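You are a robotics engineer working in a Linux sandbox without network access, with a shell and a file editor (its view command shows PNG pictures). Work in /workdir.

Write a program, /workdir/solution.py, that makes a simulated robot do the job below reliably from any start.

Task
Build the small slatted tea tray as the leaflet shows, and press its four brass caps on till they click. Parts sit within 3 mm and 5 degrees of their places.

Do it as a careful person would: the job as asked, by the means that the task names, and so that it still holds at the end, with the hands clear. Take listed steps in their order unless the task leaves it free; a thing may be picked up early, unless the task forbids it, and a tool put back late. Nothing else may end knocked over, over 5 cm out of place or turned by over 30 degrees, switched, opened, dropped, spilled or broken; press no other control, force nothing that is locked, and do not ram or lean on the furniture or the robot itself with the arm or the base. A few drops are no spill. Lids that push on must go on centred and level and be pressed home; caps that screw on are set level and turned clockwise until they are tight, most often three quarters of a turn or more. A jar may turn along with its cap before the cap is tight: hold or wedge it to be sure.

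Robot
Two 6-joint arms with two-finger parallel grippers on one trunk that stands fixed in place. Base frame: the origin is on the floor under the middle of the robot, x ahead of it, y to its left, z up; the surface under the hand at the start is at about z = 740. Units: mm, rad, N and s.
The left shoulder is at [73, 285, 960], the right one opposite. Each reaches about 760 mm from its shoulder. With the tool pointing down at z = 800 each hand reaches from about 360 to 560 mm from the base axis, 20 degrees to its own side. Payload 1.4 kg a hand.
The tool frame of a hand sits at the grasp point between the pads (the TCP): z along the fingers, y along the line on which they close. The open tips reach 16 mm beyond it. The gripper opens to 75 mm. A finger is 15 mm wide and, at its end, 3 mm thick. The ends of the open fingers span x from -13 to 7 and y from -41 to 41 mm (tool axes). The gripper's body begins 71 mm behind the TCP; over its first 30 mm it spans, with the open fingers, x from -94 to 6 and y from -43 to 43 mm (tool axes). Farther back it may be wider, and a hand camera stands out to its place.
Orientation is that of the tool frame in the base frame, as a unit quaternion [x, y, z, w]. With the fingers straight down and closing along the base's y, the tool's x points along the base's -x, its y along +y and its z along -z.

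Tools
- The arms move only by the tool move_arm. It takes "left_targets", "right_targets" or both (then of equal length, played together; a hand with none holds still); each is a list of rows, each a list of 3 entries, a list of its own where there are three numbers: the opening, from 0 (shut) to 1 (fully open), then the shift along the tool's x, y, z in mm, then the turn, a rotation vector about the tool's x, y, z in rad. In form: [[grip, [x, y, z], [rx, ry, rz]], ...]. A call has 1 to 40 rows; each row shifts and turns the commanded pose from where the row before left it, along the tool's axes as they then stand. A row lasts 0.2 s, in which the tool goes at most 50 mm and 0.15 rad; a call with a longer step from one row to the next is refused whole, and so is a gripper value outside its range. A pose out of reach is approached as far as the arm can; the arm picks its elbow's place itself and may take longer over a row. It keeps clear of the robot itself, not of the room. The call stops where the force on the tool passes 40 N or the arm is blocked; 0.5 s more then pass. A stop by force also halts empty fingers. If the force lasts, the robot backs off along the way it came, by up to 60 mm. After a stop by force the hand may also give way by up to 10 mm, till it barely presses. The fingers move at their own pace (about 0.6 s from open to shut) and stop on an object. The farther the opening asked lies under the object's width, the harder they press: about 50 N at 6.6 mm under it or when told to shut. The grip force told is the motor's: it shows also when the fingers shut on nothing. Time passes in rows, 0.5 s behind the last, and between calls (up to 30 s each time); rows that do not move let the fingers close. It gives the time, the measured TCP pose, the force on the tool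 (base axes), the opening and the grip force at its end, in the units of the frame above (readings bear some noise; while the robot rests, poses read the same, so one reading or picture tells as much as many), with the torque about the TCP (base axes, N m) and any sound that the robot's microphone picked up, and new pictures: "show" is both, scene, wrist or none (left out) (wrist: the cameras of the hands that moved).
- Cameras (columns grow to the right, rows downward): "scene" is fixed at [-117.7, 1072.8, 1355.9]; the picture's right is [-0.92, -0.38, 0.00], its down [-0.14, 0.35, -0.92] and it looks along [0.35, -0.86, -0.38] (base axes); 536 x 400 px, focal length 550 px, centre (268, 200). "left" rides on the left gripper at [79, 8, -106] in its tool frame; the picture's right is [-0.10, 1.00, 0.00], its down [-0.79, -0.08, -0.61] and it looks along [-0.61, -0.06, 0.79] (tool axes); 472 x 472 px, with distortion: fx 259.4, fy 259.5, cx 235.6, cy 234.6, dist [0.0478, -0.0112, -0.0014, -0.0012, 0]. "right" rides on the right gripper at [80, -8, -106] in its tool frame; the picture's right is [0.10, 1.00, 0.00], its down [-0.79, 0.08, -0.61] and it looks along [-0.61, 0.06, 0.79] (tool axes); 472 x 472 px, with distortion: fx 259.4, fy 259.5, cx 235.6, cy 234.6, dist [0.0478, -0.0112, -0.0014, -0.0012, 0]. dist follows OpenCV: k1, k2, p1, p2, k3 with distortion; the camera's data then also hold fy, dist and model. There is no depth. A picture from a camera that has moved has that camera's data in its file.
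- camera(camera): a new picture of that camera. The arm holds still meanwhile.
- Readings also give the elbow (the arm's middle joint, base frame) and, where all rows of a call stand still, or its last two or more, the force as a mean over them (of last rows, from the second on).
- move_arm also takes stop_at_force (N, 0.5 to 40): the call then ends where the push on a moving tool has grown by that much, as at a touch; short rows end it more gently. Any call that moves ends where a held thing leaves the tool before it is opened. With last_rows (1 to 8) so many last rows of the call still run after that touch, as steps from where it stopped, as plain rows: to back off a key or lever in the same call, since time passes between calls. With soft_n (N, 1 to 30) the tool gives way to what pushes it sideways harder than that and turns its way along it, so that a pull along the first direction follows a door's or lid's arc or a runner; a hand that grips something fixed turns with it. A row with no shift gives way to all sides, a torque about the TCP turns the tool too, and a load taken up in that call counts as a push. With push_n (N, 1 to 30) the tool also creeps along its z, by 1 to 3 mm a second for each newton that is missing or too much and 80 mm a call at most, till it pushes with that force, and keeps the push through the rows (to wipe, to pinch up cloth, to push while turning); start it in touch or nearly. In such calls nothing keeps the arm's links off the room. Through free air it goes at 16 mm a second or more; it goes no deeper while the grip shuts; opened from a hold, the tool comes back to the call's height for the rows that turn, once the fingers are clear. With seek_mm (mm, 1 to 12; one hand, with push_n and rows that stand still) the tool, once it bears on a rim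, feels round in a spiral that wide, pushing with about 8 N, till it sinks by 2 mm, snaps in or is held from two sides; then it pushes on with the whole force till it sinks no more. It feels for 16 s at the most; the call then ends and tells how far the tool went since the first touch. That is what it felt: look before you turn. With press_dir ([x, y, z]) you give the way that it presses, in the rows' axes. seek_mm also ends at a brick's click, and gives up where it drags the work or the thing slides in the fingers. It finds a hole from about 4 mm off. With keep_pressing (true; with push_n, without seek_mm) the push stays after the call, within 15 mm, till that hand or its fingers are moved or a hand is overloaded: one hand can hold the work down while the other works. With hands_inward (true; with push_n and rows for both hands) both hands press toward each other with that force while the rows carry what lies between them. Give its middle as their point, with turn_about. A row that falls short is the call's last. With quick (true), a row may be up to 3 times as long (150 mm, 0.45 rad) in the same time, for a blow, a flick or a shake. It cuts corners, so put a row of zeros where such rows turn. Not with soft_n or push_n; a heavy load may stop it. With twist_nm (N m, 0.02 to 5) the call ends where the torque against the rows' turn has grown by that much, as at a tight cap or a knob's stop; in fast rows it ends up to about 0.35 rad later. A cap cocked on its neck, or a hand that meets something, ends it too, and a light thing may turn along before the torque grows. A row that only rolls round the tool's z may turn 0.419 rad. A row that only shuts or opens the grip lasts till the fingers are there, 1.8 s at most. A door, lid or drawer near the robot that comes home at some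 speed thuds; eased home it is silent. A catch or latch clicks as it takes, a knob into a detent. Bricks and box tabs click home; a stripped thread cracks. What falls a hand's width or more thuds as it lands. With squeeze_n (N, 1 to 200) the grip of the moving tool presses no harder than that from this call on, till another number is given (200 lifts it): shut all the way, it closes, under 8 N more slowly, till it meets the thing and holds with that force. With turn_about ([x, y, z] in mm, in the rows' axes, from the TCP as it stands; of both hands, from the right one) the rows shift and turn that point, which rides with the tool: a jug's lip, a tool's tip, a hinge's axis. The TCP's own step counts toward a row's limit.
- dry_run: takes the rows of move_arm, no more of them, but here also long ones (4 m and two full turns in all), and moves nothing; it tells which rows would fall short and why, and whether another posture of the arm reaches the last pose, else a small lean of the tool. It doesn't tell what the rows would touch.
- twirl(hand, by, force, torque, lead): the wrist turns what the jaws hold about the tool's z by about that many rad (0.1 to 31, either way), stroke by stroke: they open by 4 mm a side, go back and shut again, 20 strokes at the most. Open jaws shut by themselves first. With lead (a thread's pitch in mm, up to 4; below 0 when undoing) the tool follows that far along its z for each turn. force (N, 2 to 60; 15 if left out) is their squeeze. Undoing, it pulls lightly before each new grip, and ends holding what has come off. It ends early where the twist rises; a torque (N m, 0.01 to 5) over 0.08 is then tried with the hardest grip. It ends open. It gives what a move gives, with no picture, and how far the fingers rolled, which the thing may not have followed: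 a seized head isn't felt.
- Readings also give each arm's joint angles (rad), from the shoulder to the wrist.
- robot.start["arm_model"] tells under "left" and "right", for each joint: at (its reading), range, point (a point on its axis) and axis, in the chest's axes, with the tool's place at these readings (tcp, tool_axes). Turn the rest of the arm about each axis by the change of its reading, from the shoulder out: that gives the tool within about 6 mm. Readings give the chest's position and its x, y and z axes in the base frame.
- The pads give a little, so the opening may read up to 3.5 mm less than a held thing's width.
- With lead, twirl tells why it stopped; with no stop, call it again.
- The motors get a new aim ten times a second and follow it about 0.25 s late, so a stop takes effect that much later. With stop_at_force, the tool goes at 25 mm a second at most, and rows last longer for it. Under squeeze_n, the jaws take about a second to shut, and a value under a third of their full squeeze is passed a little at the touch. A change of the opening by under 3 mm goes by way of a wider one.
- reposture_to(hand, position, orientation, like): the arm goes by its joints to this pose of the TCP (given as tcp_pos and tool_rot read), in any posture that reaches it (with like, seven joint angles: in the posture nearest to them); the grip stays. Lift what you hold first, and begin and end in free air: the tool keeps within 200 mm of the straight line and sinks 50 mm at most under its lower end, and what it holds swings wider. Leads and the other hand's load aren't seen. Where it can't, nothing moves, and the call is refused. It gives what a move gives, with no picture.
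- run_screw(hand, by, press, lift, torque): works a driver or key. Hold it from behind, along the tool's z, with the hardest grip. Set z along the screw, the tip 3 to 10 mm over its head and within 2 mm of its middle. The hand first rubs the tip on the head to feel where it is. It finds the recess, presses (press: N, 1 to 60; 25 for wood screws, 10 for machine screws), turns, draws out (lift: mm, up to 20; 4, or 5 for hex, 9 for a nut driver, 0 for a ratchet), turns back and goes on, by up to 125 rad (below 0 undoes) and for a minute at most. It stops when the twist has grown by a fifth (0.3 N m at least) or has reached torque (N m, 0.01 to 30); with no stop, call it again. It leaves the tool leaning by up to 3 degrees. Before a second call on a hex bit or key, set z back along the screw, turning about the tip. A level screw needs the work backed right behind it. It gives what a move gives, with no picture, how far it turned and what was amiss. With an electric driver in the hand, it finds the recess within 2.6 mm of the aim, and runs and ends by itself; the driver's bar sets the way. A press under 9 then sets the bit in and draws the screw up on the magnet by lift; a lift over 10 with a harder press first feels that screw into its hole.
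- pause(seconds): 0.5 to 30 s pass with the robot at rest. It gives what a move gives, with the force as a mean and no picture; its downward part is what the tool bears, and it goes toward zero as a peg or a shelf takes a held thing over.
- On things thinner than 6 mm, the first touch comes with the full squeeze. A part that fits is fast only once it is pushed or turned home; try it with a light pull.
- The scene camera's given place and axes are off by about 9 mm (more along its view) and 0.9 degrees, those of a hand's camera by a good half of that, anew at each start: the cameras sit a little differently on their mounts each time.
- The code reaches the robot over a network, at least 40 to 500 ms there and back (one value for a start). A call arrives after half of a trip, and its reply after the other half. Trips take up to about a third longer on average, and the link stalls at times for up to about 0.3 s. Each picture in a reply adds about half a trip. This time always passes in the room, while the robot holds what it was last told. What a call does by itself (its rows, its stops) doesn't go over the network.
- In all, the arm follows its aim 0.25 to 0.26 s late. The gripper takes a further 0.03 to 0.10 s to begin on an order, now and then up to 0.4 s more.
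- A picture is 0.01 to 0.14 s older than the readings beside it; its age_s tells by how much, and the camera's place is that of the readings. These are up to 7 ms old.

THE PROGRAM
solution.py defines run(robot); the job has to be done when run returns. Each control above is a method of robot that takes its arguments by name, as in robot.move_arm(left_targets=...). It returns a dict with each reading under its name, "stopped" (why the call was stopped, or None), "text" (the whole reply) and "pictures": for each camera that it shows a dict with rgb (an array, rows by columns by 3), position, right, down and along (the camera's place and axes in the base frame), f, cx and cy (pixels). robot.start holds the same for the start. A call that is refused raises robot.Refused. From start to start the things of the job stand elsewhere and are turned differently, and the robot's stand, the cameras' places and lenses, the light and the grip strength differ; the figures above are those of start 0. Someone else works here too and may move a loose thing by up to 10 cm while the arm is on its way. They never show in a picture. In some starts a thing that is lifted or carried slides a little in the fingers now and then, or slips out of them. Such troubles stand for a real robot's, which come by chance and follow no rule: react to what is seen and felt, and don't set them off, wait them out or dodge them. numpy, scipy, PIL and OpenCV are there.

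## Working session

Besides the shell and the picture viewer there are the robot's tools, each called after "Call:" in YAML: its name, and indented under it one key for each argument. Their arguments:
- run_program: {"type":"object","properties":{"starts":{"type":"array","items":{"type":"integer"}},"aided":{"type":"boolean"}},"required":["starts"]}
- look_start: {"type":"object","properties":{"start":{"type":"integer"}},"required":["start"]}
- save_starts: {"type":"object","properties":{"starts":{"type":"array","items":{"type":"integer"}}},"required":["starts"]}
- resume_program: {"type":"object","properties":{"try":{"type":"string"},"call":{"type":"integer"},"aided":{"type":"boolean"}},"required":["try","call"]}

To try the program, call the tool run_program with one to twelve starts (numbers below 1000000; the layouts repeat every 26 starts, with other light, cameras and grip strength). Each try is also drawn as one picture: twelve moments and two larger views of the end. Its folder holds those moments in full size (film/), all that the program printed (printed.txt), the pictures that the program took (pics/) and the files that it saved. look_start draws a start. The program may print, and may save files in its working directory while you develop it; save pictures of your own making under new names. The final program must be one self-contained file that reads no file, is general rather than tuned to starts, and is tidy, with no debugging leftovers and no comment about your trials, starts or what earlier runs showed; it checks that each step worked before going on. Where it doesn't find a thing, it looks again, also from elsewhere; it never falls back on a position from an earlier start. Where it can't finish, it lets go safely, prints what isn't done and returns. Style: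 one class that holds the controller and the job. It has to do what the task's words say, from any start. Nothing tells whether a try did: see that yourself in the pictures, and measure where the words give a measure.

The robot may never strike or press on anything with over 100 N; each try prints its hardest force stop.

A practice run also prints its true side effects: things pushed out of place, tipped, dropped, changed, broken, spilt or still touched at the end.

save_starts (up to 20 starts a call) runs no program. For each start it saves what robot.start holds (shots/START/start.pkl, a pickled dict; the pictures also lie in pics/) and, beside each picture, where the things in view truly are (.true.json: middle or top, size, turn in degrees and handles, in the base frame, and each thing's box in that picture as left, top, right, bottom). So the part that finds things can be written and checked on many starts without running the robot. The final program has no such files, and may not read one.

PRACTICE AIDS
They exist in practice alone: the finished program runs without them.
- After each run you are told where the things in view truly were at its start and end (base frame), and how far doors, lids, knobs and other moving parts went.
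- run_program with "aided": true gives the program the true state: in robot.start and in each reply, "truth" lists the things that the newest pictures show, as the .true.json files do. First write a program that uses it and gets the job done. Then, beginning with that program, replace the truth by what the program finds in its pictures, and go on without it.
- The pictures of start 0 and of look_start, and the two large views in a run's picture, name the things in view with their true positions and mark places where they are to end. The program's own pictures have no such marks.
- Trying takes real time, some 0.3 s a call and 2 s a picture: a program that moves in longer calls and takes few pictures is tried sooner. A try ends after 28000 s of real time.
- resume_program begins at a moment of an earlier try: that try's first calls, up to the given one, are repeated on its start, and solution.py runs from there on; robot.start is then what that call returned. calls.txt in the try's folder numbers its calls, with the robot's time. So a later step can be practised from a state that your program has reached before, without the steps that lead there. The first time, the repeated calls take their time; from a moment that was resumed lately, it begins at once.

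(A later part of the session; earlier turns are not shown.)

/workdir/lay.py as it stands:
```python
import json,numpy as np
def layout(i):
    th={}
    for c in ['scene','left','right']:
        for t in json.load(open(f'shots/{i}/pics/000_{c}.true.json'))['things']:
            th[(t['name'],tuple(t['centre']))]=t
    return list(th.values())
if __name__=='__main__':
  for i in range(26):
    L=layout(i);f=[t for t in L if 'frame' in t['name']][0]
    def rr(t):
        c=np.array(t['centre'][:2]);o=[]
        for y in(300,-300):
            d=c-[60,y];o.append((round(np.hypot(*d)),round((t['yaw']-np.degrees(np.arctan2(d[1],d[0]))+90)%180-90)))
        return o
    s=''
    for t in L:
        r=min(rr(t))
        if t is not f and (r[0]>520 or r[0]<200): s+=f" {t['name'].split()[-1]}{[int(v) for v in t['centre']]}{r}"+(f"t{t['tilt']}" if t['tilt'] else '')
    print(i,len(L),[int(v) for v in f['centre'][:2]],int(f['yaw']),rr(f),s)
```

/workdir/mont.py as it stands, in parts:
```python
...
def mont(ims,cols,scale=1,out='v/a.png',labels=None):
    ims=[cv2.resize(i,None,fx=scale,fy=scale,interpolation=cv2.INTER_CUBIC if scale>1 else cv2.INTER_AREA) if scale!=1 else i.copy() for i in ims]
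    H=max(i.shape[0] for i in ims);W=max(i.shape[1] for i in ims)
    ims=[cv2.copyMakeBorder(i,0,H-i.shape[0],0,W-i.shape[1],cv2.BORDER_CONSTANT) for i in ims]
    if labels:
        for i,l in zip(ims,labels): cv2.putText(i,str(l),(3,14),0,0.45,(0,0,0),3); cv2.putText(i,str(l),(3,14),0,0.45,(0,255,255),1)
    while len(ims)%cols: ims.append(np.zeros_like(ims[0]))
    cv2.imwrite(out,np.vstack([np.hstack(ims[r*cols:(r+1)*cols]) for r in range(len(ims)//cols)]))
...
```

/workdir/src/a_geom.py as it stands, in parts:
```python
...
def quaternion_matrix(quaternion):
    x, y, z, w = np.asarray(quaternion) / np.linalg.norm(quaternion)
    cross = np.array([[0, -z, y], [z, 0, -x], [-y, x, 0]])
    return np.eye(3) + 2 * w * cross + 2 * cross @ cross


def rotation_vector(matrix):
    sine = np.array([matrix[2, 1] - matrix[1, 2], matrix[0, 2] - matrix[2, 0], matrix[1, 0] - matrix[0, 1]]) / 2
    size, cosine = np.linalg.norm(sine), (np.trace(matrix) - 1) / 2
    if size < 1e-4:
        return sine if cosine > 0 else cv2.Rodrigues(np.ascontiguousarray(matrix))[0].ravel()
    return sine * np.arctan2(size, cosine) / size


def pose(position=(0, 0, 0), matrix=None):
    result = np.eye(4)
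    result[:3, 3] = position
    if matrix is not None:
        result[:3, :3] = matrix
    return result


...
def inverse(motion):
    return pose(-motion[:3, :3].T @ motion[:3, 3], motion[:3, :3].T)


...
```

Call:
run_program:
  starts: [0,1,4,7,10,13,17,18,20,23,24,25]
  aided: true

```text
start 0: the program ran to its end; ended at 117 s after 44 calls; force stops 0; side effects: none; picture: runs/009_start0/film.png
truly, at the start (base frame, mm): tea tray frame middle [441.0, -103.0, 773.0], turned -84.0 degrees; small drip pan middle [562.0, -403.0, 759.0], turned 12.0 degrees; tray slat middle [265.0, 170.0, 755.0], turned -90.0 degrees; tray slat middle [308.0, 170.0, 755.0], turned -90.0 degrees; tray slat middle [307.0, -70.0, 747.0], turned 83.0 degrees; tray slat middle [234.0, -84.0, 747.0], turned 88.0 degrees; tray slat middle [437.0, 170.0, 755.0], turned -90.0 degrees; tray slat middle [480.0, 170.0, 755.0], turned -90.0 degrees; notched bearer middle [521.0, 43.0, 749.0], turned -177.0 degrees; end rail middle [383.0, -360.0, 754.0], turned -90.0 degrees; notched bearer middle [360.0, 249.0, 757.0], turned 105.0 degrees; end rail middle [312.0, -261.0, 754.0], turned -89.0 degrees; brass cap middle [237.0, -506.0, 747.0], turned 118.0 degrees; brass cap middle [245.0, -228.0, 747.0], turned 47.0 degrees; brass cap middle [252.0, -285.0, 755.0], turned -160.0 degrees; brass cap middle [225.0, -425.0, 747.0], turned -180.0 degrees
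truly, at the end (base frame, mm): tea tray frame middle [441.0, -103.0, 773.0], turned -84.0 degrees; small drip pan middle [562.0, -403.0, 759.0], turned 12.0 degrees; tray slat middle [265.0, 170.0, 755.0], turned -90.0 degrees; tray slat middle [308.0, 170.0, 755.0], turned -90.0 degrees; tray slat middle [307.0, -70.0, 747.0], turned 83.0 degrees; tray slat middle [234.0, -84.0, 747.0], turned 88.0 degrees; tray slat middle [437.0, 170.0, 755.0], turned -90.0 degrees; tray slat middle [480.0, 170.0, 755.0], turned -90.0 degrees; notched bearer middle [521.0, 43.0, 749.0], turned -177.0 degrees; end rail middle [383.0, -360.0, 754.0], turned -90.0 degrees; notched bearer middle [360.0, 249.0, 757.0], turned 105.0 degrees; end rail middle [312.0, -261.0, 754.0], turned -89.0 degrees; brass cap middle [237.0, -506.0, 747.0], turned 118.0 degrees; brass cap middle [252.0, -285.0, 755.0], turned -160.0 degrees; brass cap middle [225.0, -425.0, 747.0], turned -180.0 degrees; checked towel middle [344.0, 550.0, 762.0], its own corners [[252.0, 649.0, 771.0], [252.0, 443.0, 774.0], [439.0, 456.0, 746.0], [450.0, 667.0, 746.0]], 36% lying open

start 1: the program ran to its end; ended at 115 s after 44 calls; force stops 0; side effects: none; picture: runs/009_start1/film.png
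truly, at the start (base frame, mm): tea tray frame middle [581.0, 5.0, 773.0], turned -104.0 degrees; small drip pan middle [616.0, -299.0, 759.0], turned -93.0 degrees; tray slat middle [365.0, 270.0, 755.0], turned -90.0 degrees; tray slat middle [408.0, 270.0, 755.0], turned -90.0 degrees; tray slat middle [322.0, 149.0, 747.0], turned 91.0 degrees; tray slat middle [456.0, 345.0, 755.0], turned 98.0 degrees; tray slat middle [537.0, 270.0, 755.0], turned -90.0 degrees; tray slat middle [580.0, 270.0, 755.0], turned -90.0 degrees; notched bearer middle [623.0, 270.0, 757.0], turned -90.0 degrees; end rail middle [438.0, -226.0, 754.0], turned -30.0 degrees; notched bearer middle [796.0, 323.0, 749.0], turned -37.0 degrees; end rail middle [396.0, -417.0, 751.0], turned 118.0 degrees; brass cap middle [394.0, 114.0, 747.0], turned -77.0 degrees; brass cap middle [332.0, -88.0, 747.0], turned -126.0 degrees; brass cap middle [413.0, -108.0, 747.0], turned -90.0 degrees; brass cap middle [331.0, -294.0, 747.0], turned 34.0 degrees
truly, at the end (base frame, mm): tea tray frame middle [581.0, 5.0, 773.0], turned -104.0 degrees; small drip pan middle [616.0, -299.0, 759.0], turned -93.0 degrees; tray slat middle [365.0, 270.0, 755.0], turned -90.0 degrees; tray slat middle [408.0, 270.0, 755.0], turned -90.0 degrees; tray slat middle [322.0, 149.0, 747.0], turned 91.0 degrees; tray slat middle [456.0, 345.0, 755.0], turned 98.0 degrees; tray slat middle [537.0, 270.0, 755.0], turned -90.0 degrees; tray slat middle [580.0, 270.0, 755.0], turned -90.0 degrees; notched bearer middle [623.0, 270.0, 757.0], turned -90.0 degrees; end rail middle [438.0, -226.0, 754.0], turned -30.0 degrees; notched bearer middle [796.0, 323.0, 749.0], turned -37.0 degrees; end rail middle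 [396.0, -417.0, 751.0], turned 118.0 degrees; brass cap middle [394.0, 114.0, 747.0], turned -77.0 degrees; brass cap middle [332.0, -88.0, 747.0], turned -126.0 degrees; brass cap middle [331.0, -294.0, 747.0], turned 34.0 degrees; checked towel middle [444.0, 650.0, 762.0], its own corners [[352.0, 749.0, 771.0], [352.0, 543.0, 774.0], [539.0, 556.0, 746.0], [550.0, 767.0, 746.0]], 36% lying open

start 4: the program ran to its end; ended at 118 s after 44 calls; force stops 0; side effects: none; picture: runs/009_start4/film.png
truly, at the start (base frame, mm): tea tray frame middle [557.0, -50.0, 773.0], turned -14.0 degrees; small drip pan middle [667.0, -369.0, 759.0], turned -161.0 degrees; tray slat middle [323.0, 248.0, 747.0], turned -94.0 degrees; tray slat middle [408.0, 220.0, 755.0], turned -90.0 degrees; tray slat middle [451.0, 220.0, 755.0], turned -90.0 degrees; tray slat middle [494.0, 220.0, 755.0], turned -90.0 degrees; tray slat middle [537.0, 220.0, 755.0], turned -90.0 degrees; tray slat middle [580.0, 220.0, 755.0], turned -90.0 degrees; notched bearer middle [623.0, 220.0, 757.0], turned -90.0 degrees; end rail middle [481.0, -270.0, 754.0], turned 92.0 degrees; notched bearer middle [659.0, 297.0, 757.0], turned 79.0 degrees; end rail middle [386.0, -240.0, 754.0], turned 101.0 degrees; brass cap middle [320.0, -90.0, 747.0], turned -78.0 degrees; brass cap middle [530.0, -496.0, 747.0], turned -104.0 degrees; brass cap middle [361.0, -136.0, 747.0], turned 176.0 degrees; brass cap middle [385.0, -56.0, 747.0], turned 27.0 degrees
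truly, at the end (base frame, mm): tea tray frame middle [557.0, -50.0, 773.0], turned -14.0 degrees; small drip pan middle [667.0, -369.0, 759.0], turned -161.0 degrees; tray slat middle [323.0, 248.0, 747.0], turned -94.0 degrees; tray slat middle [408.0, 220.0, 755.0], turned -90.0 degrees; tray slat middle [451.0, 220.0, 755.0], turned -90.0 degrees; tray slat middle [494.0, 220.0, 755.0], turned -90.0 degrees; tray slat middle [537.0, 220.0, 755.0], turned -90.0 degrees; tray slat middle [580.0, 220.0, 755.0], turned -90.0 degrees; notched bearer middle [623.0, 220.0, 757.0], turned -90.0 degrees; end rail middle [481.0, -270.0, 754.0], turned 92.0 degrees; notched bearer middle [659.0, 297.0, 757.0], turned 79.0 degrees; end rail middle [386.0, -240.0, 754.0], turned 101.0 degrees; brass cap middle [320.0, -90.0, 747.0], turned -78.0 degrees; brass cap middle [530.0, -496.0, 747.0], turned -104.0 degrees; brass cap middle [361.0, -136.0, 747.0], turned 176.0 degrees; brass cap middle [385.0, -56.0, 747.0], turned 27.0 degrees

start 7: the program ran to its end; ended at 124 s after 44 calls; force stops 0; side effects: none; picture: runs/009_start7/film.png
truly, at the start (base frame, mm): tea tray frame middle [425.0, 9.0, 773.0], turned -94.0 degrees; small drip pan middle [506.0, -324.0, 759.0], turned -180.0 degrees; tray slat middle [166.0, 300.0, 747.0], turned -90.0 degrees; tray slat middle [271.0, 343.0, 755.0], turned 92.0 degrees; tray slat middle [301.0, 270.0, 755.0], turned -90.0 degrees; tray slat middle [344.0, 270.0, 755.0], turned -90.0 degrees; tray slat middle [387.0, 270.0, 755.0], turned -90.0 degrees; tray slat middle [430.0, 270.0, 755.0], turned -90.0 degrees; notched bearer middle [634.0, 281.0, 749.0], turned -26.0 degrees; end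 rail middle [267.0, -218.0, 754.0], turned -89.0 degrees; notched bearer middle [495.0, 241.0, 757.0], turned 113.0 degrees; end rail middle [237.0, 0.0, 746.0], turned -33.0 degrees; brass cap middle [296.0, -336.0, 755.0], turned -77.0 degrees; brass cap middle [201.0, -117.0, 747.0], turned -79.0 degrees; brass cap middle [262.0, -109.0, 747.0], turned 79.0 degrees; brass cap middle [313.0, -257.0, 755.0], turned 26.0 degrees
truly, at the end (base frame, mm): tea tray frame middle [425.0, 9.0, 773.0], turned -94.0 degrees; small drip pan middle [506.0, -324.0, 759.0], turned -180.0 degrees; tray slat middle [166.0, 300.0, 747.0], turned -90.0 degrees; tray slat middle [271.0, 343.0, 755.0], turned 92.0 degrees; tray slat middle [301.0, 270.0, 755.0], turned -90.0 degrees; tray slat middle [344.0, 270.0, 755.0], turned -90.0 degrees; tray slat middle [387.0, 270.0, 755.0], turned -90.0 degrees; tray slat middle [430.0, 270.0, 755.0], turned -90.0 degrees; notched bearer middle [634.0, 281.0, 749.0], turned -26.0 degrees; end rail middle [267.0, -218.0, 754.0], turned -89.0 degrees; notched bearer middle [495.0, 241.0, 757.0], turned 113.0 degrees; end rail middle [237.0, 0.0, 746.0], turned -33.0 degrees; brass cap middle [296.0, -336.0, 755.0], turned -77.0 degrees; brass cap middle [262.0, -109.0, 747.0], turned 79.0 degrees; brass cap middle [313.0, -257.0, 755.0], turned 26.0 degrees; checked towel middle [294.0, 650.0, 762.0], its own corners [[202.0, 749.0, 771.0], [202.0, 543.0, 774.0], [389.0, 556.0, 746.0], [400.0, 767.0, 746.0]], 36% lying open

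start 10: the program ran to its end; ended at 126 s after 44 calls; force stops 0; side effects: none; picture: runs/009_start10/film.png
truly, at the start (base frame, mm): tea tray frame middle [439.0, -38.0, 773.0], turned -97.0 degrees; small drip pan middle [528.0, -383.0, 759.0], turned 50.0 degrees; tray slat middle [271.0, 318.0, 755.0], turned 93.0 degrees; tray slat middle [317.0, 85.0, 754.0], turned -91.0 degrees; tray slat middle [351.0, 220.0, 755.0], turned -90.0 degrees; tray slat middle [394.0, 220.0, 755.0], turned -90.0 degrees; tray slat middle [223.0, 178.0, 747.0], turned 84.0 degrees; tray slat middle [264.0, 52.0, 752.0], turned -90.0 degrees; notched bearer middle [548.0, 271.0, 757.0], turned -164.0 degrees; end rail middle [229.0, -275.0, 746.0], turned -97.0 degrees; notched bearer middle [689.0, 211.0, 749.0], turned 174.0 degrees; end rail middle [329.0, -310.0, 754.0], turned -90.0 degrees; brass cap middle [571.0, -48.0, 747.0], turned 117.0 degrees; brass cap middle [376.0, -367.0, 755.0], turned 79.0 degrees; brass cap middle [319.0, -104.0, 747.0], turned -116.0 degrees; brass cap middle [399.0, -234.0, 755.0], turned 111.0 degrees
truly, at the end (base frame, mm): tea tray frame middle [439.0, -38.0, 773.0], turned -97.0 degrees; small drip pan middle [528.0, -383.0, 759.0], turned 50.0 degrees; tray slat middle [271.0, 318.0, 755.0], turned 93.0 degrees; tray slat middle [317.0, 85.0, 754.0], turned -91.0 degrees; tray slat middle [351.0, 220.0, 755.0], turned -90.0 degrees; tray slat middle [394.0, 220.0, 755.0], turned -90.0 degrees; tray slat middle [223.0, 178.0, 747.0], turned 84.0 degrees; tray slat middle [264.0, 52.0, 752.0], turned -90.0 degrees; notched bearer middle [548.0, 271.0, 757.0], turned -164.0 degrees; end rail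 middle [229.0, -275.0, 746.0], turned -97.0 degrees; notched bearer middle [689.0, 211.0, 749.0], turned 174.0 degrees; end rail middle [329.0, -310.0, 754.0], turned -90.0 degrees; brass cap middle [376.0, -367.0, 755.0], turned 79.0 degrees; brass cap middle [319.0, -104.0, 747.0], turned -116.0 degrees; brass cap middle [399.0, -234.0, 755.0], turned 111.0 degrees; checked towel middle [344.0, 600.0, 762.0], its own corners [[252.0, 699.0, 771.0], [252.0, 493.0, 774.0], [439.0, 506.0, 746.0], [450.0, 717.0, 746.0]], 36% lying open

start 13: the program ran to its end; ended at 142 s after 44 calls; force stops 0; side effects: none; picture: runs/009_start13/film.png
truly, at the start (base frame, mm): tea tray frame middle [436.0, 48.0, 773.0], turned 4.0 degrees; small drip pan middle [554.0, -254.0, 759.0], turned 83.0 degrees; tray slat middle [276.0, 208.0, 747.0], turned -93.0 degrees; tray slat middle [340.0, 392.0, 755.0], turned -85.0 degrees; tray slat middle [401.0, 320.0, 755.0], turned -90.0 degrees; tray slat middle [444.0, 320.0, 755.0], turned -90.0 degrees; tray slat middle [487.0, 320.0, 755.0], turned -90.0 degrees; tray slat middle [526.0, 341.0, 755.0], turned -91.0 degrees; notched bearer middle [599.0, 53.0, 749.0], turned -110.0 degrees; end rail middle [302.0, -280.0, 754.0], turned -124.0 degrees; notched bearer middle [588.0, 382.0, 757.0], turned 119.0 degrees; end rail middle [388.0, -110.0, 754.0], turned 16.0 degrees; brass cap middle [268.0, 8.0, 747.0], turned 119.0 degrees; brass cap middle [469.0, -396.0, 747.0], turned -88.0 degrees; brass cap middle [270.0, -108.0, 747.0], turned 5.0 degrees; brass cap middle [449.0, -355.0, 747.0], turned 84.0 degrees
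truly, at the end (base frame, mm): tea tray frame middle [436.0, 48.0, 773.0], turned 4.0 degrees; small drip pan middle [554.0, -254.0, 759.0], turned 83.0 degrees; tray slat middle [276.0, 208.0, 747.0], turned -93.0 degrees; tray slat middle [340.0, 392.0, 755.0], turned -85.0 degrees; tray slat middle [401.0, 320.0, 755.0], turned -90.0 degrees; tray slat middle [444.0, 320.0, 755.0], turned -90.0 degrees; tray slat middle [487.0, 320.0, 755.0], turned -90.0 degrees; tray slat middle [526.0, 341.0, 755.0], turned -91.0 degrees; notched bearer middle [599.0, 53.0, 749.0], turned -110.0 degrees; end rail middle [302.0, -280.0, 754.0], turned -124.0 degrees; notched bearer middle [588.0, 382.0, 757.0], turned 119.0 degrees; brass cap middle [469.0, -396.0, 747.0], turned -88.0 degrees; brass cap middle [449.0, -355.0, 747.0], turned 84.0 degrees; slat board middle [465.0, 320.0, 744.0], turned -90.0 degrees; pan board middle [460.0, -210.0, 744.0], turned -90.0 degrees; bamboo washing basket middle [500.0, 700.0, 777.0], turned -90.0 degrees

start 17: the program ran to its end; ended at 114 s after 44 calls; force stops 0; side effects: none; picture: runs/009_start17/film.png
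truly, at the start (base frame, mm): tea tray frame middle [597.0, 15.0, 773.0], turned -91.0 degrees; small drip pan middle [640.0, -260.0, 759.0], turned -90.0 degrees; tray slat middle [377.0, 105.0, 747.0], turned -92.0 degrees; tray slat middle [458.0, 270.0, 755.0], turned -90.0 degrees; tray slat middle [501.0, 270.0, 755.0], turned -90.0 degrees; tray slat middle [544.0, 270.0, 755.0], turned -90.0 degrees; tray slat middle [425.0, 81.0, 751.0], turned -87.0 degrees; tray slat middle [630.0, 270.0, 755.0], turned -90.0 degrees; notched bearer middle [721.0, 138.0, 755.0], turned 98.0 degrees; end rail middle [483.0, -275.0, 754.0], turned 27.0 degrees; notched bearer middle [786.0, 277.0, 753.0], turned -31.0 degrees; end rail middle [450.0, -455.0, 746.0], turned -166.0 degrees; brass cap middle [381.0, -169.0, 747.0], turned 103.0 degrees; brass cap middle [493.0, 33.0, 747.0], turned -18.0 degrees; brass cap middle [386.0, -60.0, 747.0], turned -150.0 degrees; brass cap middle [732.0, -95.0, 747.0], turned 8.0 degrees
truly, at the end (base frame, mm): tea tray frame middle [597.0, 15.0, 773.0], turned -91.0 degrees; small drip pan middle [640.0, -260.0, 759.0], turned -90.0 degrees; tray slat middle [377.0, 105.0, 747.0], turned -92.0 degrees; tray slat middle [458.0, 270.0, 755.0], turned -90.0 degrees; tray slat middle [501.0, 270.0, 755.0], turned -90.0 degrees; tray slat middle [544.0, 270.0, 755.0], turned -90.0 degrees; tray slat middle [425.0, 81.0, 751.0], turned -87.0 degrees; tray slat middle [630.0, 270.0, 755.0], turned -90.0 degrees; notched bearer middle [721.0, 138.0, 755.0], turned 98.0 degrees; end rail middle [483.0, -275.0, 754.0], turned 27.0 degrees; notched bearer middle [786.0, 277.0, 753.0], turned -31.0 degrees; end rail middle [450.0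, -455.0, 746.0], turned -166.0 degrees; brass cap middle [381.0, -169.0, 747.0], turned 103.0 degrees; brass cap middle [493.0, 33.0, 747.0], turned -18.0 degrees; brass cap middle [732.0, -95.0, 747.0], turned 8.0 degrees; checked towel middle [494.0, 650.0, 762.0], its own corners [[402.0, 749.0, 771.0], [402.0, 543.0, 774.0], [589.0, 556.0, 746.0], [600.0, 767.0, 746.0]], 36% lying open

start 18: the program ran to its end; ended at 117 s after 44 calls; force stops 0; side effects: none; picture: runs/009_start18/film.png
truly, at the start (base frame, mm): tea tray frame middle [547.0, -38.0, 773.0], turned 90.0 degrees; small drip pan middle [536.0, -413.0, 759.0], turned 87.0 degrees; tray slat middle [304.0, 292.0, 755.0], turned -82.0 degrees; tray slat middle [358.0, 220.0, 755.0], turned -90.0 degrees; tray slat middle [401.0, 220.0, 755.0], turned -90.0 degrees; tray slat middle [444.0, 220.0, 755.0], turned -90.0 degrees; tray slat middle [487.0, 220.0, 755.0], turned -90.0 degrees; tray slat middle [530.0, 220.0, 755.0], turned -90.0 degrees; notched bearer middle [582.0, 224.0, 757.0], turned 81.0 degrees; end rail middle [433.0, -310.0, 754.0], turned -90.0 degrees; notched bearer middle [665.0, 255.0, 754.0], turned -59.0 degrees; end rail middle [374.0, -82.0, 746.0], turned 51.0 degrees; brass cap middle [557.0, -207.0, 755.0], turned 57.0 degrees; brass cap middle [283.0, -12.0, 747.0], turned 66.0 degrees; brass cap middle [379.0, -462.0, 748.0], turned -171.0 degrees; brass cap middle [290.0, -284.0, 747.0], turned -135.0 degrees
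truly, at the end (base frame, mm): tea tray frame middle [547.0, -38.0, 773.0], turned 90.0 degrees; small drip pan middle [536.0, -413.0, 759.0], turned 87.0 degrees; tray slat middle [304.0, 292.0, 755.0], turned -82.0 degrees; tray slat middle [358.0, 220.0, 755.0], turned -90.0 degrees; tray slat middle [401.0, 220.0, 755.0], turned -90.0 degrees; tray slat middle [444.0, 220.0, 755.0], turned -90.0 degrees; tray slat middle [487.0, 220.0, 755.0], turned -90.0 degrees; tray slat middle [530.0, 220.0, 755.0], turned -90.0 degrees; notched bearer middle [582.0, 224.0, 757.0], turned 81.0 degrees; end rail middle [433.0, -310.0, 754.0], turned -90.0 degrees; notched bearer middle [665.0, 255.0, 754.0], turned -59.0 degrees; end rail middle [374.0, -82.0, 746.0], turned 51.0 degrees; brass cap middle [557.0, -207.0, 755.0], turned 57.0 degrees; brass cap middle [283.0, -12.0, 747.0], turned 66.0 degrees; brass cap middle [379.0, -462.0, 748.0], turned -171.0 degrees; brass cap middle [290.0, -284.0, 747.0], turned -135.0 degrees

start 20: the program ran to its end; ended at 118 s after 44 calls; force stops 0; side effects: none; picture: runs/009_start20/film.png
truly, at the start (base frame, mm): tea tray frame middle [508.0, 49.0, 773.0], turned -104.0 degrees; small drip pan middle [540.0, -210.0, 759.0], turned -90.0 degrees; tray slat middle [272.0, 362.0, 747.0], turned 96.0 degrees; tray slat middle [358.0, 320.0, 755.0], turned -90.0 degrees; tray slat middle [316.0, 254.0, 755.0], turned 91.0 degrees; tray slat middle [444.0, 320.0, 755.0], turned -90.0 degrees; tray slat middle [734.0, 388.0, 747.0], turned -67.0 degrees; tray slat middle [530.0, 320.0, 755.0], turned -90.0 degrees; notched bearer middle [573.0, 320.0, 757.0], turned -90.0 degrees; end rail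 middle [281.0, -131.0, 746.0], turned 87.0 degrees; notched bearer middle [479.0, 390.0, 757.0], turned 93.0 degrees; end rail middle [346.0, -348.0, 752.0], turned -125.0 degrees; brass cap middle [267.0, -316.0, 747.0], turned 106.0 degrees; brass cap middle [324.0, 124.0, 747.0], turned 20.0 degrees; brass cap middle [325.0, 78.0, 747.0], turned -89.0 degrees; brass cap middle [279.0, -239.0, 747.0], turned -167.0 degrees
truly, at the end (base frame, mm): tea tray frame middle [508.0, 49.0, 773.0], turned -104.0 degrees; small drip pan middle [540.0, -210.0, 759.0], turned -90.0 degrees; tray slat middle [272.0, 362.0, 747.0], turned 96.0 degrees; tray slat middle [358.0, 320.0, 755.0], turned -90.0 degrees; tray slat middle [316.0, 254.0, 755.0], turned 91.0 degrees; tray slat middle [444.0, 320.0, 755.0], turned -90.0 degrees; tray slat middle [734.0, 388.0, 747.0], turned -67.0 degrees; tray slat middle [530.0, 320.0, 755.0], turned -90.0 degrees; notched bearer middle [573.0, 320.0, 757.0], turned -90.0 degrees; end rail middle [281.0, -131.0, 746.0], turned 87.0 degrees; notched bearer middle [479.0, 390.0, 757.0], turned 93.0 degrees; end rail middle [346.0, -348.0, 752.0], turned -125.0 degrees; brass cap middle [267.0, -316.0, 747.0], turned 106.0 degrees; brass cap middle [324.0, 124.0, 747.0], turned 20.0 degrees; brass cap middle [279.0, -239.0, 747.0], turned -167.0 degrees; slat board middle [465.0, 320.0, 744.0], turned -90.0 degrees

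start 23: the program ran to its end; ended at 132 s after 44 calls; force stops 0; side effects: none; picture: runs/009_start23/film.png
truly, at the start (base frame, mm): tea tray frame middle [533.0, -29.0, 773.0], turned -92.0 degrees; small drip pan middle [611.0, -283.0, 759.0], turned -90.0 degrees; tray slat middle [330.0, 306.0, 747.0], turned 82.0 degrees; tray slat middle [408.0, 220.0, 755.0], turned -90.0 degrees; tray slat middle [451.0, 220.0, 755.0], turned -90.0 degrees; tray slat middle [494.0, 220.0, 755.0], turned -90.0 degrees; tray slat middle [537.0, 220.0, 755.0], turned -90.0 degrees; tray slat middle [580.0, 220.0, 755.0], turned -90.0 degrees; notched bearer middle [623.0, 220.0, 757.0], turned -90.0 degrees; end rail middle [482.0, -291.0, 754.0], turned -89.0 degrees; notched bearer middle [651.0, -43.0, 749.0], turned 91.0 degrees; end rail middle [382.0, -286.0, 754.0], turned -115.0 degrees; brass cap middle [336.0, -20.0, 747.0], turned -76.0 degrees; brass cap middle [343.0, 60.0, 747.0], turned -87.0 degrees; brass cap middle [416.0, 10.0, 747.0], turned 151.0 degrees; brass cap middle [406.0, -458.0, 747.0], turned -18.0 degrees
truly, at the end (base frame, mm): tea tray frame middle [533.0, -29.0, 773.0], turned -92.0 degrees; small drip pan middle [611.0, -283.0, 759.0], turned -90.0 degrees; tray slat middle [330.0, 306.0, 747.0], turned 82.0 degrees; tray slat middle [408.0, 220.0, 755.0], turned -90.0 degrees; tray slat middle [451.0, 220.0, 755.0], turned -90.0 degrees; tray slat middle [494.0, 220.0, 755.0], turned -90.0 degrees; tray slat middle [537.0, 220.0, 755.0], turned -90.0 degrees; tray slat middle [580.0, 220.0, 755.0], turned -90.0 degrees; notched bearer middle [623.0, 220.0, 757.0], turned -90.0 degrees; end rail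 middle [482.0, -291.0, 754.0], turned -89.0 degrees; notched bearer middle [651.0, -43.0, 749.0], turned 91.0 degrees; end rail middle [382.0, -286.0, 754.0], turned -115.0 degrees; brass cap middle [336.0, -20.0, 747.0], turned -76.0 degrees; brass cap middle [343.0, 60.0, 747.0], turned -87.0 degrees; brass cap middle [416.0, 10.0, 747.0], turned 151.0 degrees; brass cap middle [406.0, -458.0, 747.0], turned -18.0 degrees

start 24: the program ran to its end; ended at 129 s after 44 calls; force stops 0; side effects: none; picture: runs/009_start24/film.png
truly, at the start (base frame, mm): tea tray frame middle [498.0, -39.0, 773.0], turned -86.0 degrees; small drip pan middle [540.0, -310.0, 759.0], turned -90.0 degrees; tray slat middle [315.0, 220.0, 755.0], turned -90.0 degrees; tray slat middle [358.0, 220.0, 755.0], turned -90.0 degrees; tray slat middle [401.0, 220.0, 755.0], turned -90.0 degrees; tray slat middle [444.0, 220.0, 755.0], turned -90.0 degrees; tray slat middle [485.0, 202.0, 755.0], turned -96.0 degrees; tray slat middle [530.0, 220.0, 755.0], turned -90.0 degrees; notched bearer middle [574.0, 251.0, 757.0], turned 92.0 degrees; end rail middle [433.0, -310.0, 754.0], turned -90.0 degrees; notched bearer middle [634.0, 315.0, 757.0], turned 81.0 degrees; end rail middle [347.0, -75.0, 746.0], turned 110.0 degrees; brass cap middle [629.0, -292.0, 747.0], turned -87.0 degrees; brass cap middle [393.0, -442.0, 748.0], turned 0.0 degrees; brass cap middle [398.0, -168.0, 747.0], turned -63.0 degrees; brass cap middle [287.0, -328.0, 748.0], turned 91.0 degrees
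truly, at the end (base frame, mm): tea tray frame middle [498.0, -39.0, 773.0], turned -86.0 degrees; small drip pan middle [540.0, -310.0, 759.0], turned -90.0 degrees; tray slat middle [315.0, 220.0, 755.0], turned -90.0 degrees; tray slat middle [358.0, 220.0, 755.0], turned -90.0 degrees; tray slat middle [401.0, 220.0, 755.0], turned -90.0 degrees; tray slat middle [444.0, 220.0, 755.0], turned -90.0 degrees; tray slat middle [485.0, 202.0, 755.0], turned -96.0 degrees; tray slat middle [530.0, 220.0, 755.0], turned -90.0 degrees; notched bearer middle [574.0, 251.0, 757.0], turned 92.0 degrees; end rail middle [433.0, -310.0, 754.0], turned -90.0 degrees; notched bearer middle [634.0, 315.0, 757.0], turned 81.0 degrees; end rail middle [347.0, -75.0, 746.0], turned 110.0 degrees; brass cap middle [629.0, -292.0, 747.0], turned -87.0 degrees; brass cap middle [393.0, -442.0, 748.0], turned 0.0 degrees; brass cap middle [398.0, -168.0, 747.0], turned -63.0 degrees; brass cap middle [287.0, -328.0, 748.0], turned 91.0 degrees

start 25: the program ran to its end; ended at 119 s after 44 calls; force stops 0; side effects: none; picture: runs/009_start25/film.png
truly, at the start (base frame, mm): tea tray frame middle [424.0, -149.0, 773.0], turned -91.0 degrees; small drip pan middle [501.0, -507.0, 759.0], turned -88.0 degrees; tray slat middle [265.0, 120.0, 755.0], turned -90.0 degrees; tray slat middle [300.0, 167.0, 755.0], turned -92.0 degrees; tray slat middle [351.0, 120.0, 755.0], turned -90.0 degrees; tray slat middle [394.0, 120.0, 755.0], turned -90.0 degrees; tray slat middle [437.0, 120.0, 755.0], turned -90.0 degrees; tray slat middle [558.0, 148.0, 755.0], turned -93.0 degrees; notched bearer middle [683.0, 141.0, 749.0], turned 126.0 degrees; end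 rail middle [290.0, -585.0, 750.0], turned -76.0 degrees; notched bearer middle [542.0, -164.0, 749.0], turned -93.0 degrees; end rail middle [329.0, -410.0, 754.0], turned -90.0 degrees; brass cap middle [228.0, -568.0, 747.0], turned -149.0 degrees; brass cap middle [263.0, -353.0, 755.0], turned -60.0 degrees; brass cap middle [380.0, -496.0, 755.0], turned -177.0 degrees; brass cap middle [266.0, -267.0, 747.0], turned 36.0 degrees
truly, at the end (base frame, mm): tea tray frame middle [424.0, -149.0, 773.0], turned -91.0 degrees; small drip pan middle [501.0, -507.0, 759.0], turned -88.0 degrees; tray slat middle [265.0, 120.0, 755.0], turned -90.0 degrees; tray slat middle [300.0, 167.0, 755.0], turned -92.0 degrees; tray slat middle [351.0, 120.0, 755.0], turned -90.0 degrees; tray slat middle [394.0, 120.0, 755.0], turned -90.0 degrees; tray slat middle [437.0, 120.0, 755.0], turned -90.0 degrees; tray slat middle [558.0, 148.0, 755.0], turned -93.0 degrees; notched bearer middle [683.0, 141.0, 749.0], turned 126.0 degrees; end rail middle [290.0, -585.0, 750.0], turned -76.0 degrees; notched bearer middle [542.0, -164.0, 749.0], turned -93.0 degrees; end rail middle [329.0, -410.0, 754.0], turned -90.0 degrees; brass cap middle [228.0, -568.0, 747.0], turned -149.0 degrees; brass cap middle [263.0, -353.0, 755.0], turned -60.0 degrees; brass cap middle [380.0, -496.0, 755.0], turned -177.0 degrees; brass cap middle [266.0, -267.0, 747.0], turned 36.0 degrees
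```

```bash
cd /workdir
cat > ds.py <<'E'
import pickle,cv2,numpy as np
from lay import layout
S=[0,1,4,7,10,13,17,18,20,23,24,25]
def load(s,run='009'):
    st,log=pickle.load(open(f'runs/{run}_start{s}/log.pkl','rb'))
    for r in log:
        for p in r['pictures'].values(): p['rgb']=cv2.imdecode(p['png'],1)
    return st,log
E
python3 -c "
from ds import *;from mont import mont
st,log=load(17)
mont([r['pictures'][r['h']]['rgb'][:350,:,::-1] for r in log if r['tag']=='survey'],6,.6)
ims=[]
for s in S:
    st,log=load(s);L=[r for r in log if r['tag']=='survey']
    ims+= [L[4]['pictures'][L[4]['h']]['rgb'][:,:,::-1],L[13]['pictures'][L[13]['h']]['rgb'][:,:,::-1]]
mont(ims,8,.45,'v/b.png')
"
```

```text
(no output)
```

View /workdir/v/a.png

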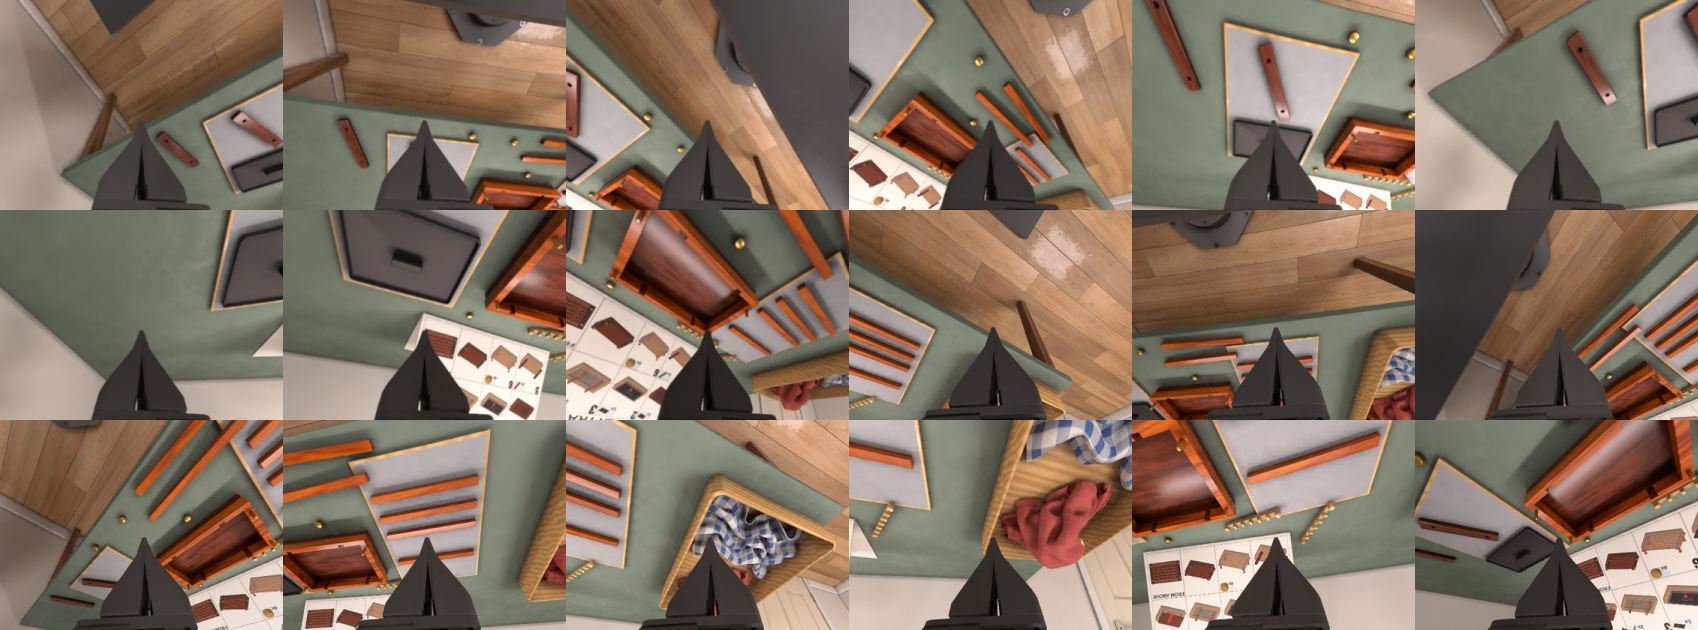

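View /workdir/v/b.png

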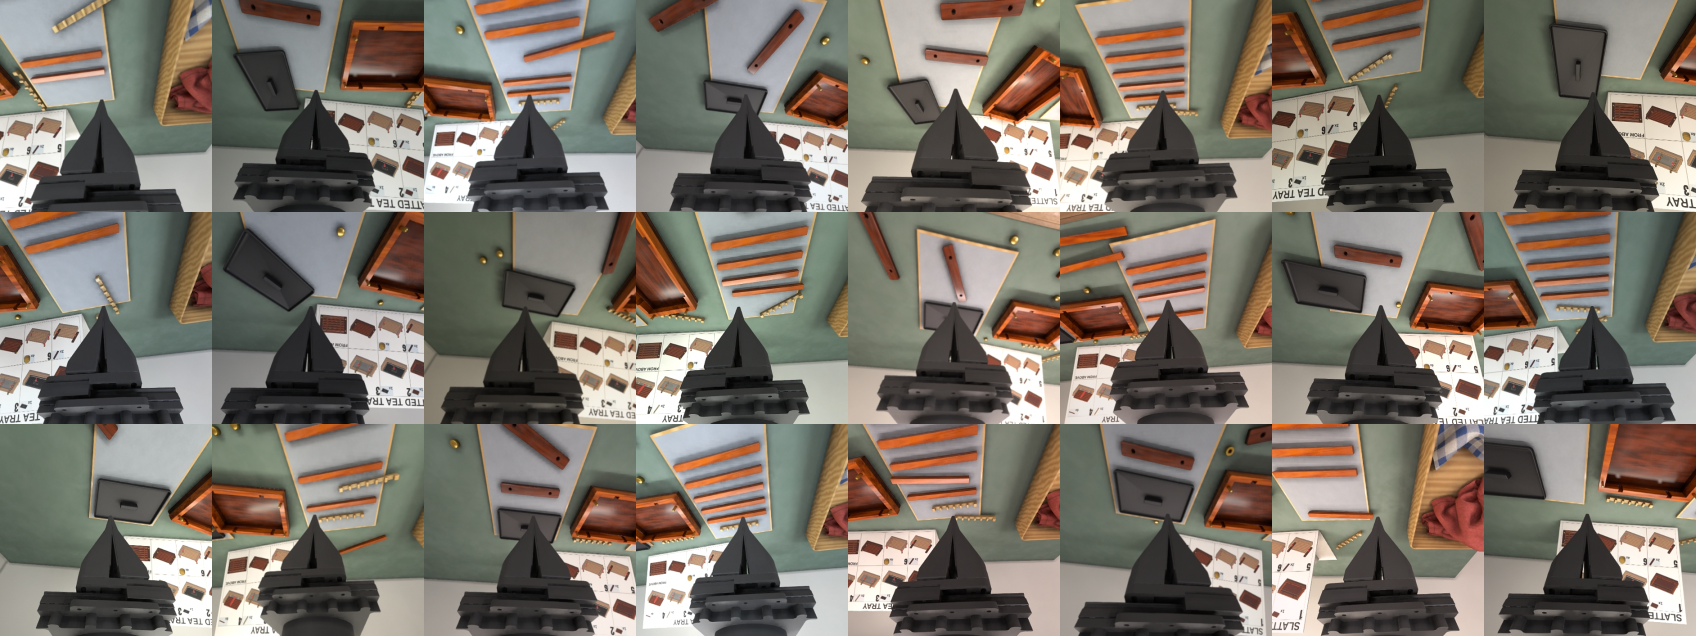

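```bash
cd /workdir && cat > t2.py <<'E'
exec(open('src/a_geom.py').read())
from ds import *
np.set_printoptions(precision=2,suppress=True,linewidth=150)
for s in S[:8]:
    st,log=load(s)
    for h in('left','right'):
        r=[r for r in log if r['tag']=='survey' and r['h']==h];p=r[4]['pictures'][h]
        T=pose(r[4][h+'_tcp_pos'],quaternion_matrix(r[4][h+'_tool_rot']));C=pose(p['position'],np.array([p['right'],p['down'],p['along']]).T)
        M=inverse(T)@C
        b=np.array([np.median(x['pictures'][h]['rgb'][375:420,170:300].reshape(-1,3),0) for x in r]);m=np.array([x['pictures'][h]['rgb'][375:420,170:300].reshape(-1,3).mean(0) for x in r])
        im=p['rgb'][385:400,200:270].astype(float)
        print(s,h[0],M[:3,3].round(1),rotation_vector(M[:3,:3]),round(p['f']),round(p['cx']),round(p['cy']),p['dist'][0],'body',b.mean(0).round(),np.log(m[:,[0,2]]/m[:,[1]]).mean(0),np.log(m[:,[0,2]]/m[:,[1]]).std(0),'n',np.median(np.abs(np.diff(im,axis=1))))
E
python3 t2.py
```

```text
0 l [  79.3    8.6 -104.9] [-0.5  -0.55  1.6 ] 259 236 235 0.0478 body [58. 59. 60.] [-0.02  0.02] [0.01 0.01] n 1.0
0 r [  79.2   -6.4 -106.2] [-0.53 -0.48  1.42] 259 236 235 0.0478 body [50. 50. 51.] [-0.01 -0.  ] [0.01 0.01] n 1.0
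1 l [  79.     7.5 -104.9] [-0.5  -0.55  1.6 ] 259 236 235 0.0478 body [45. 45. 48.] [-0.02  0.06] [0.01 0.01] n 1.0
1 r [  78.6   -7.4 -106.5] [-0.53 -0.49  1.42] 259 236 235 0.0478 body [30. 29. 30.] [0.03 0.02] [0.01 0.02] n 1.0
4 l [  79.8    8.6 -105.3] [-0.5  -0.55  1.6 ] 259 236 235 0.0478 body [59. 55. 53.] [ 0.06 -0.04] [0.01 0.01] n 1.0
4 r [  80.2   -7.1 -107.1] [-0.54 -0.48  1.42] 259 236 235 0.0478 body [31. 28. 27.] [ 0.08 -0.07] [0.02 0.02] n 1.0
7 l [  80.7    7.5 -105.1] [-0.5  -0.55  1.6 ] 259 236 235 0.0478 body [38. 36. 33.] [ 0.04 -0.08] [0.01 0.01] n 1.0
7 r [  80.4   -7.8 -106.9] [-0.53 -0.48  1.41] 259 236 235 0.0478 body [43. 41. 38.] [ 0.06 -0.08] [0.01 0.02] n 1.0
10 l [  79.7    7.2 -105.4] [-0.5  -0.55  1.6 ] 259 236 235 0.0478 body [25. 25. 27.] [-0.01  0.05] [0.01 0.01] n 1.0
10 r [  79.4   -8.5 -106.3] [-0.53 -0.49  1.41] 259 236 235 0.0478 body [41. 41. 43.] [0.01 0.05] [0.01 0.02] n 1.0
13 l [  80.2    8.7 -105.1] [-0.5  -0.55  1.6 ] 259 236 235 0.0478 body [50. 51. 50.] [-0.02 -0.03] [0.01 0.01] n 1.0
13 r [  80.3   -6.7 -106.6] [-0.53 -0.49  1.41] 259 236 235 0.0478 body [34. 32. 29.] [ 0.07 -0.1 ] [0.01 0.02] n 1.0
17 l [  80.     8.6 -105.1] [-0.5  -0.55  1.6 ] 259 236 235 0.0478 body [58. 52. 50.] [ 0.1  -0.02] [0.01 0.01] n 1.0
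17 r [  80.2   -6.5 -106.6] [-0.53 -0.49  1.42] 259 236 235 0.0478 body [60. 54. 52.] [ 0.09 -0.03] [0.01 0.01] n 1.0
18 l [  78.6    7.2 -104.9] [-0.5  -0.55  1.6 ] 259 236 235 0.0478 body [42. 43. 44.] [-0.02  0.03] [0.01 0.01] n 1.0
18 r [  78.4   -8.6 -106.5] [-0.53 -0.48  1.42] 259 236 235 0.0478 body [52. 49. 47.] [ 0.06 -0.03] [0.01 0.01] n 1.0
```

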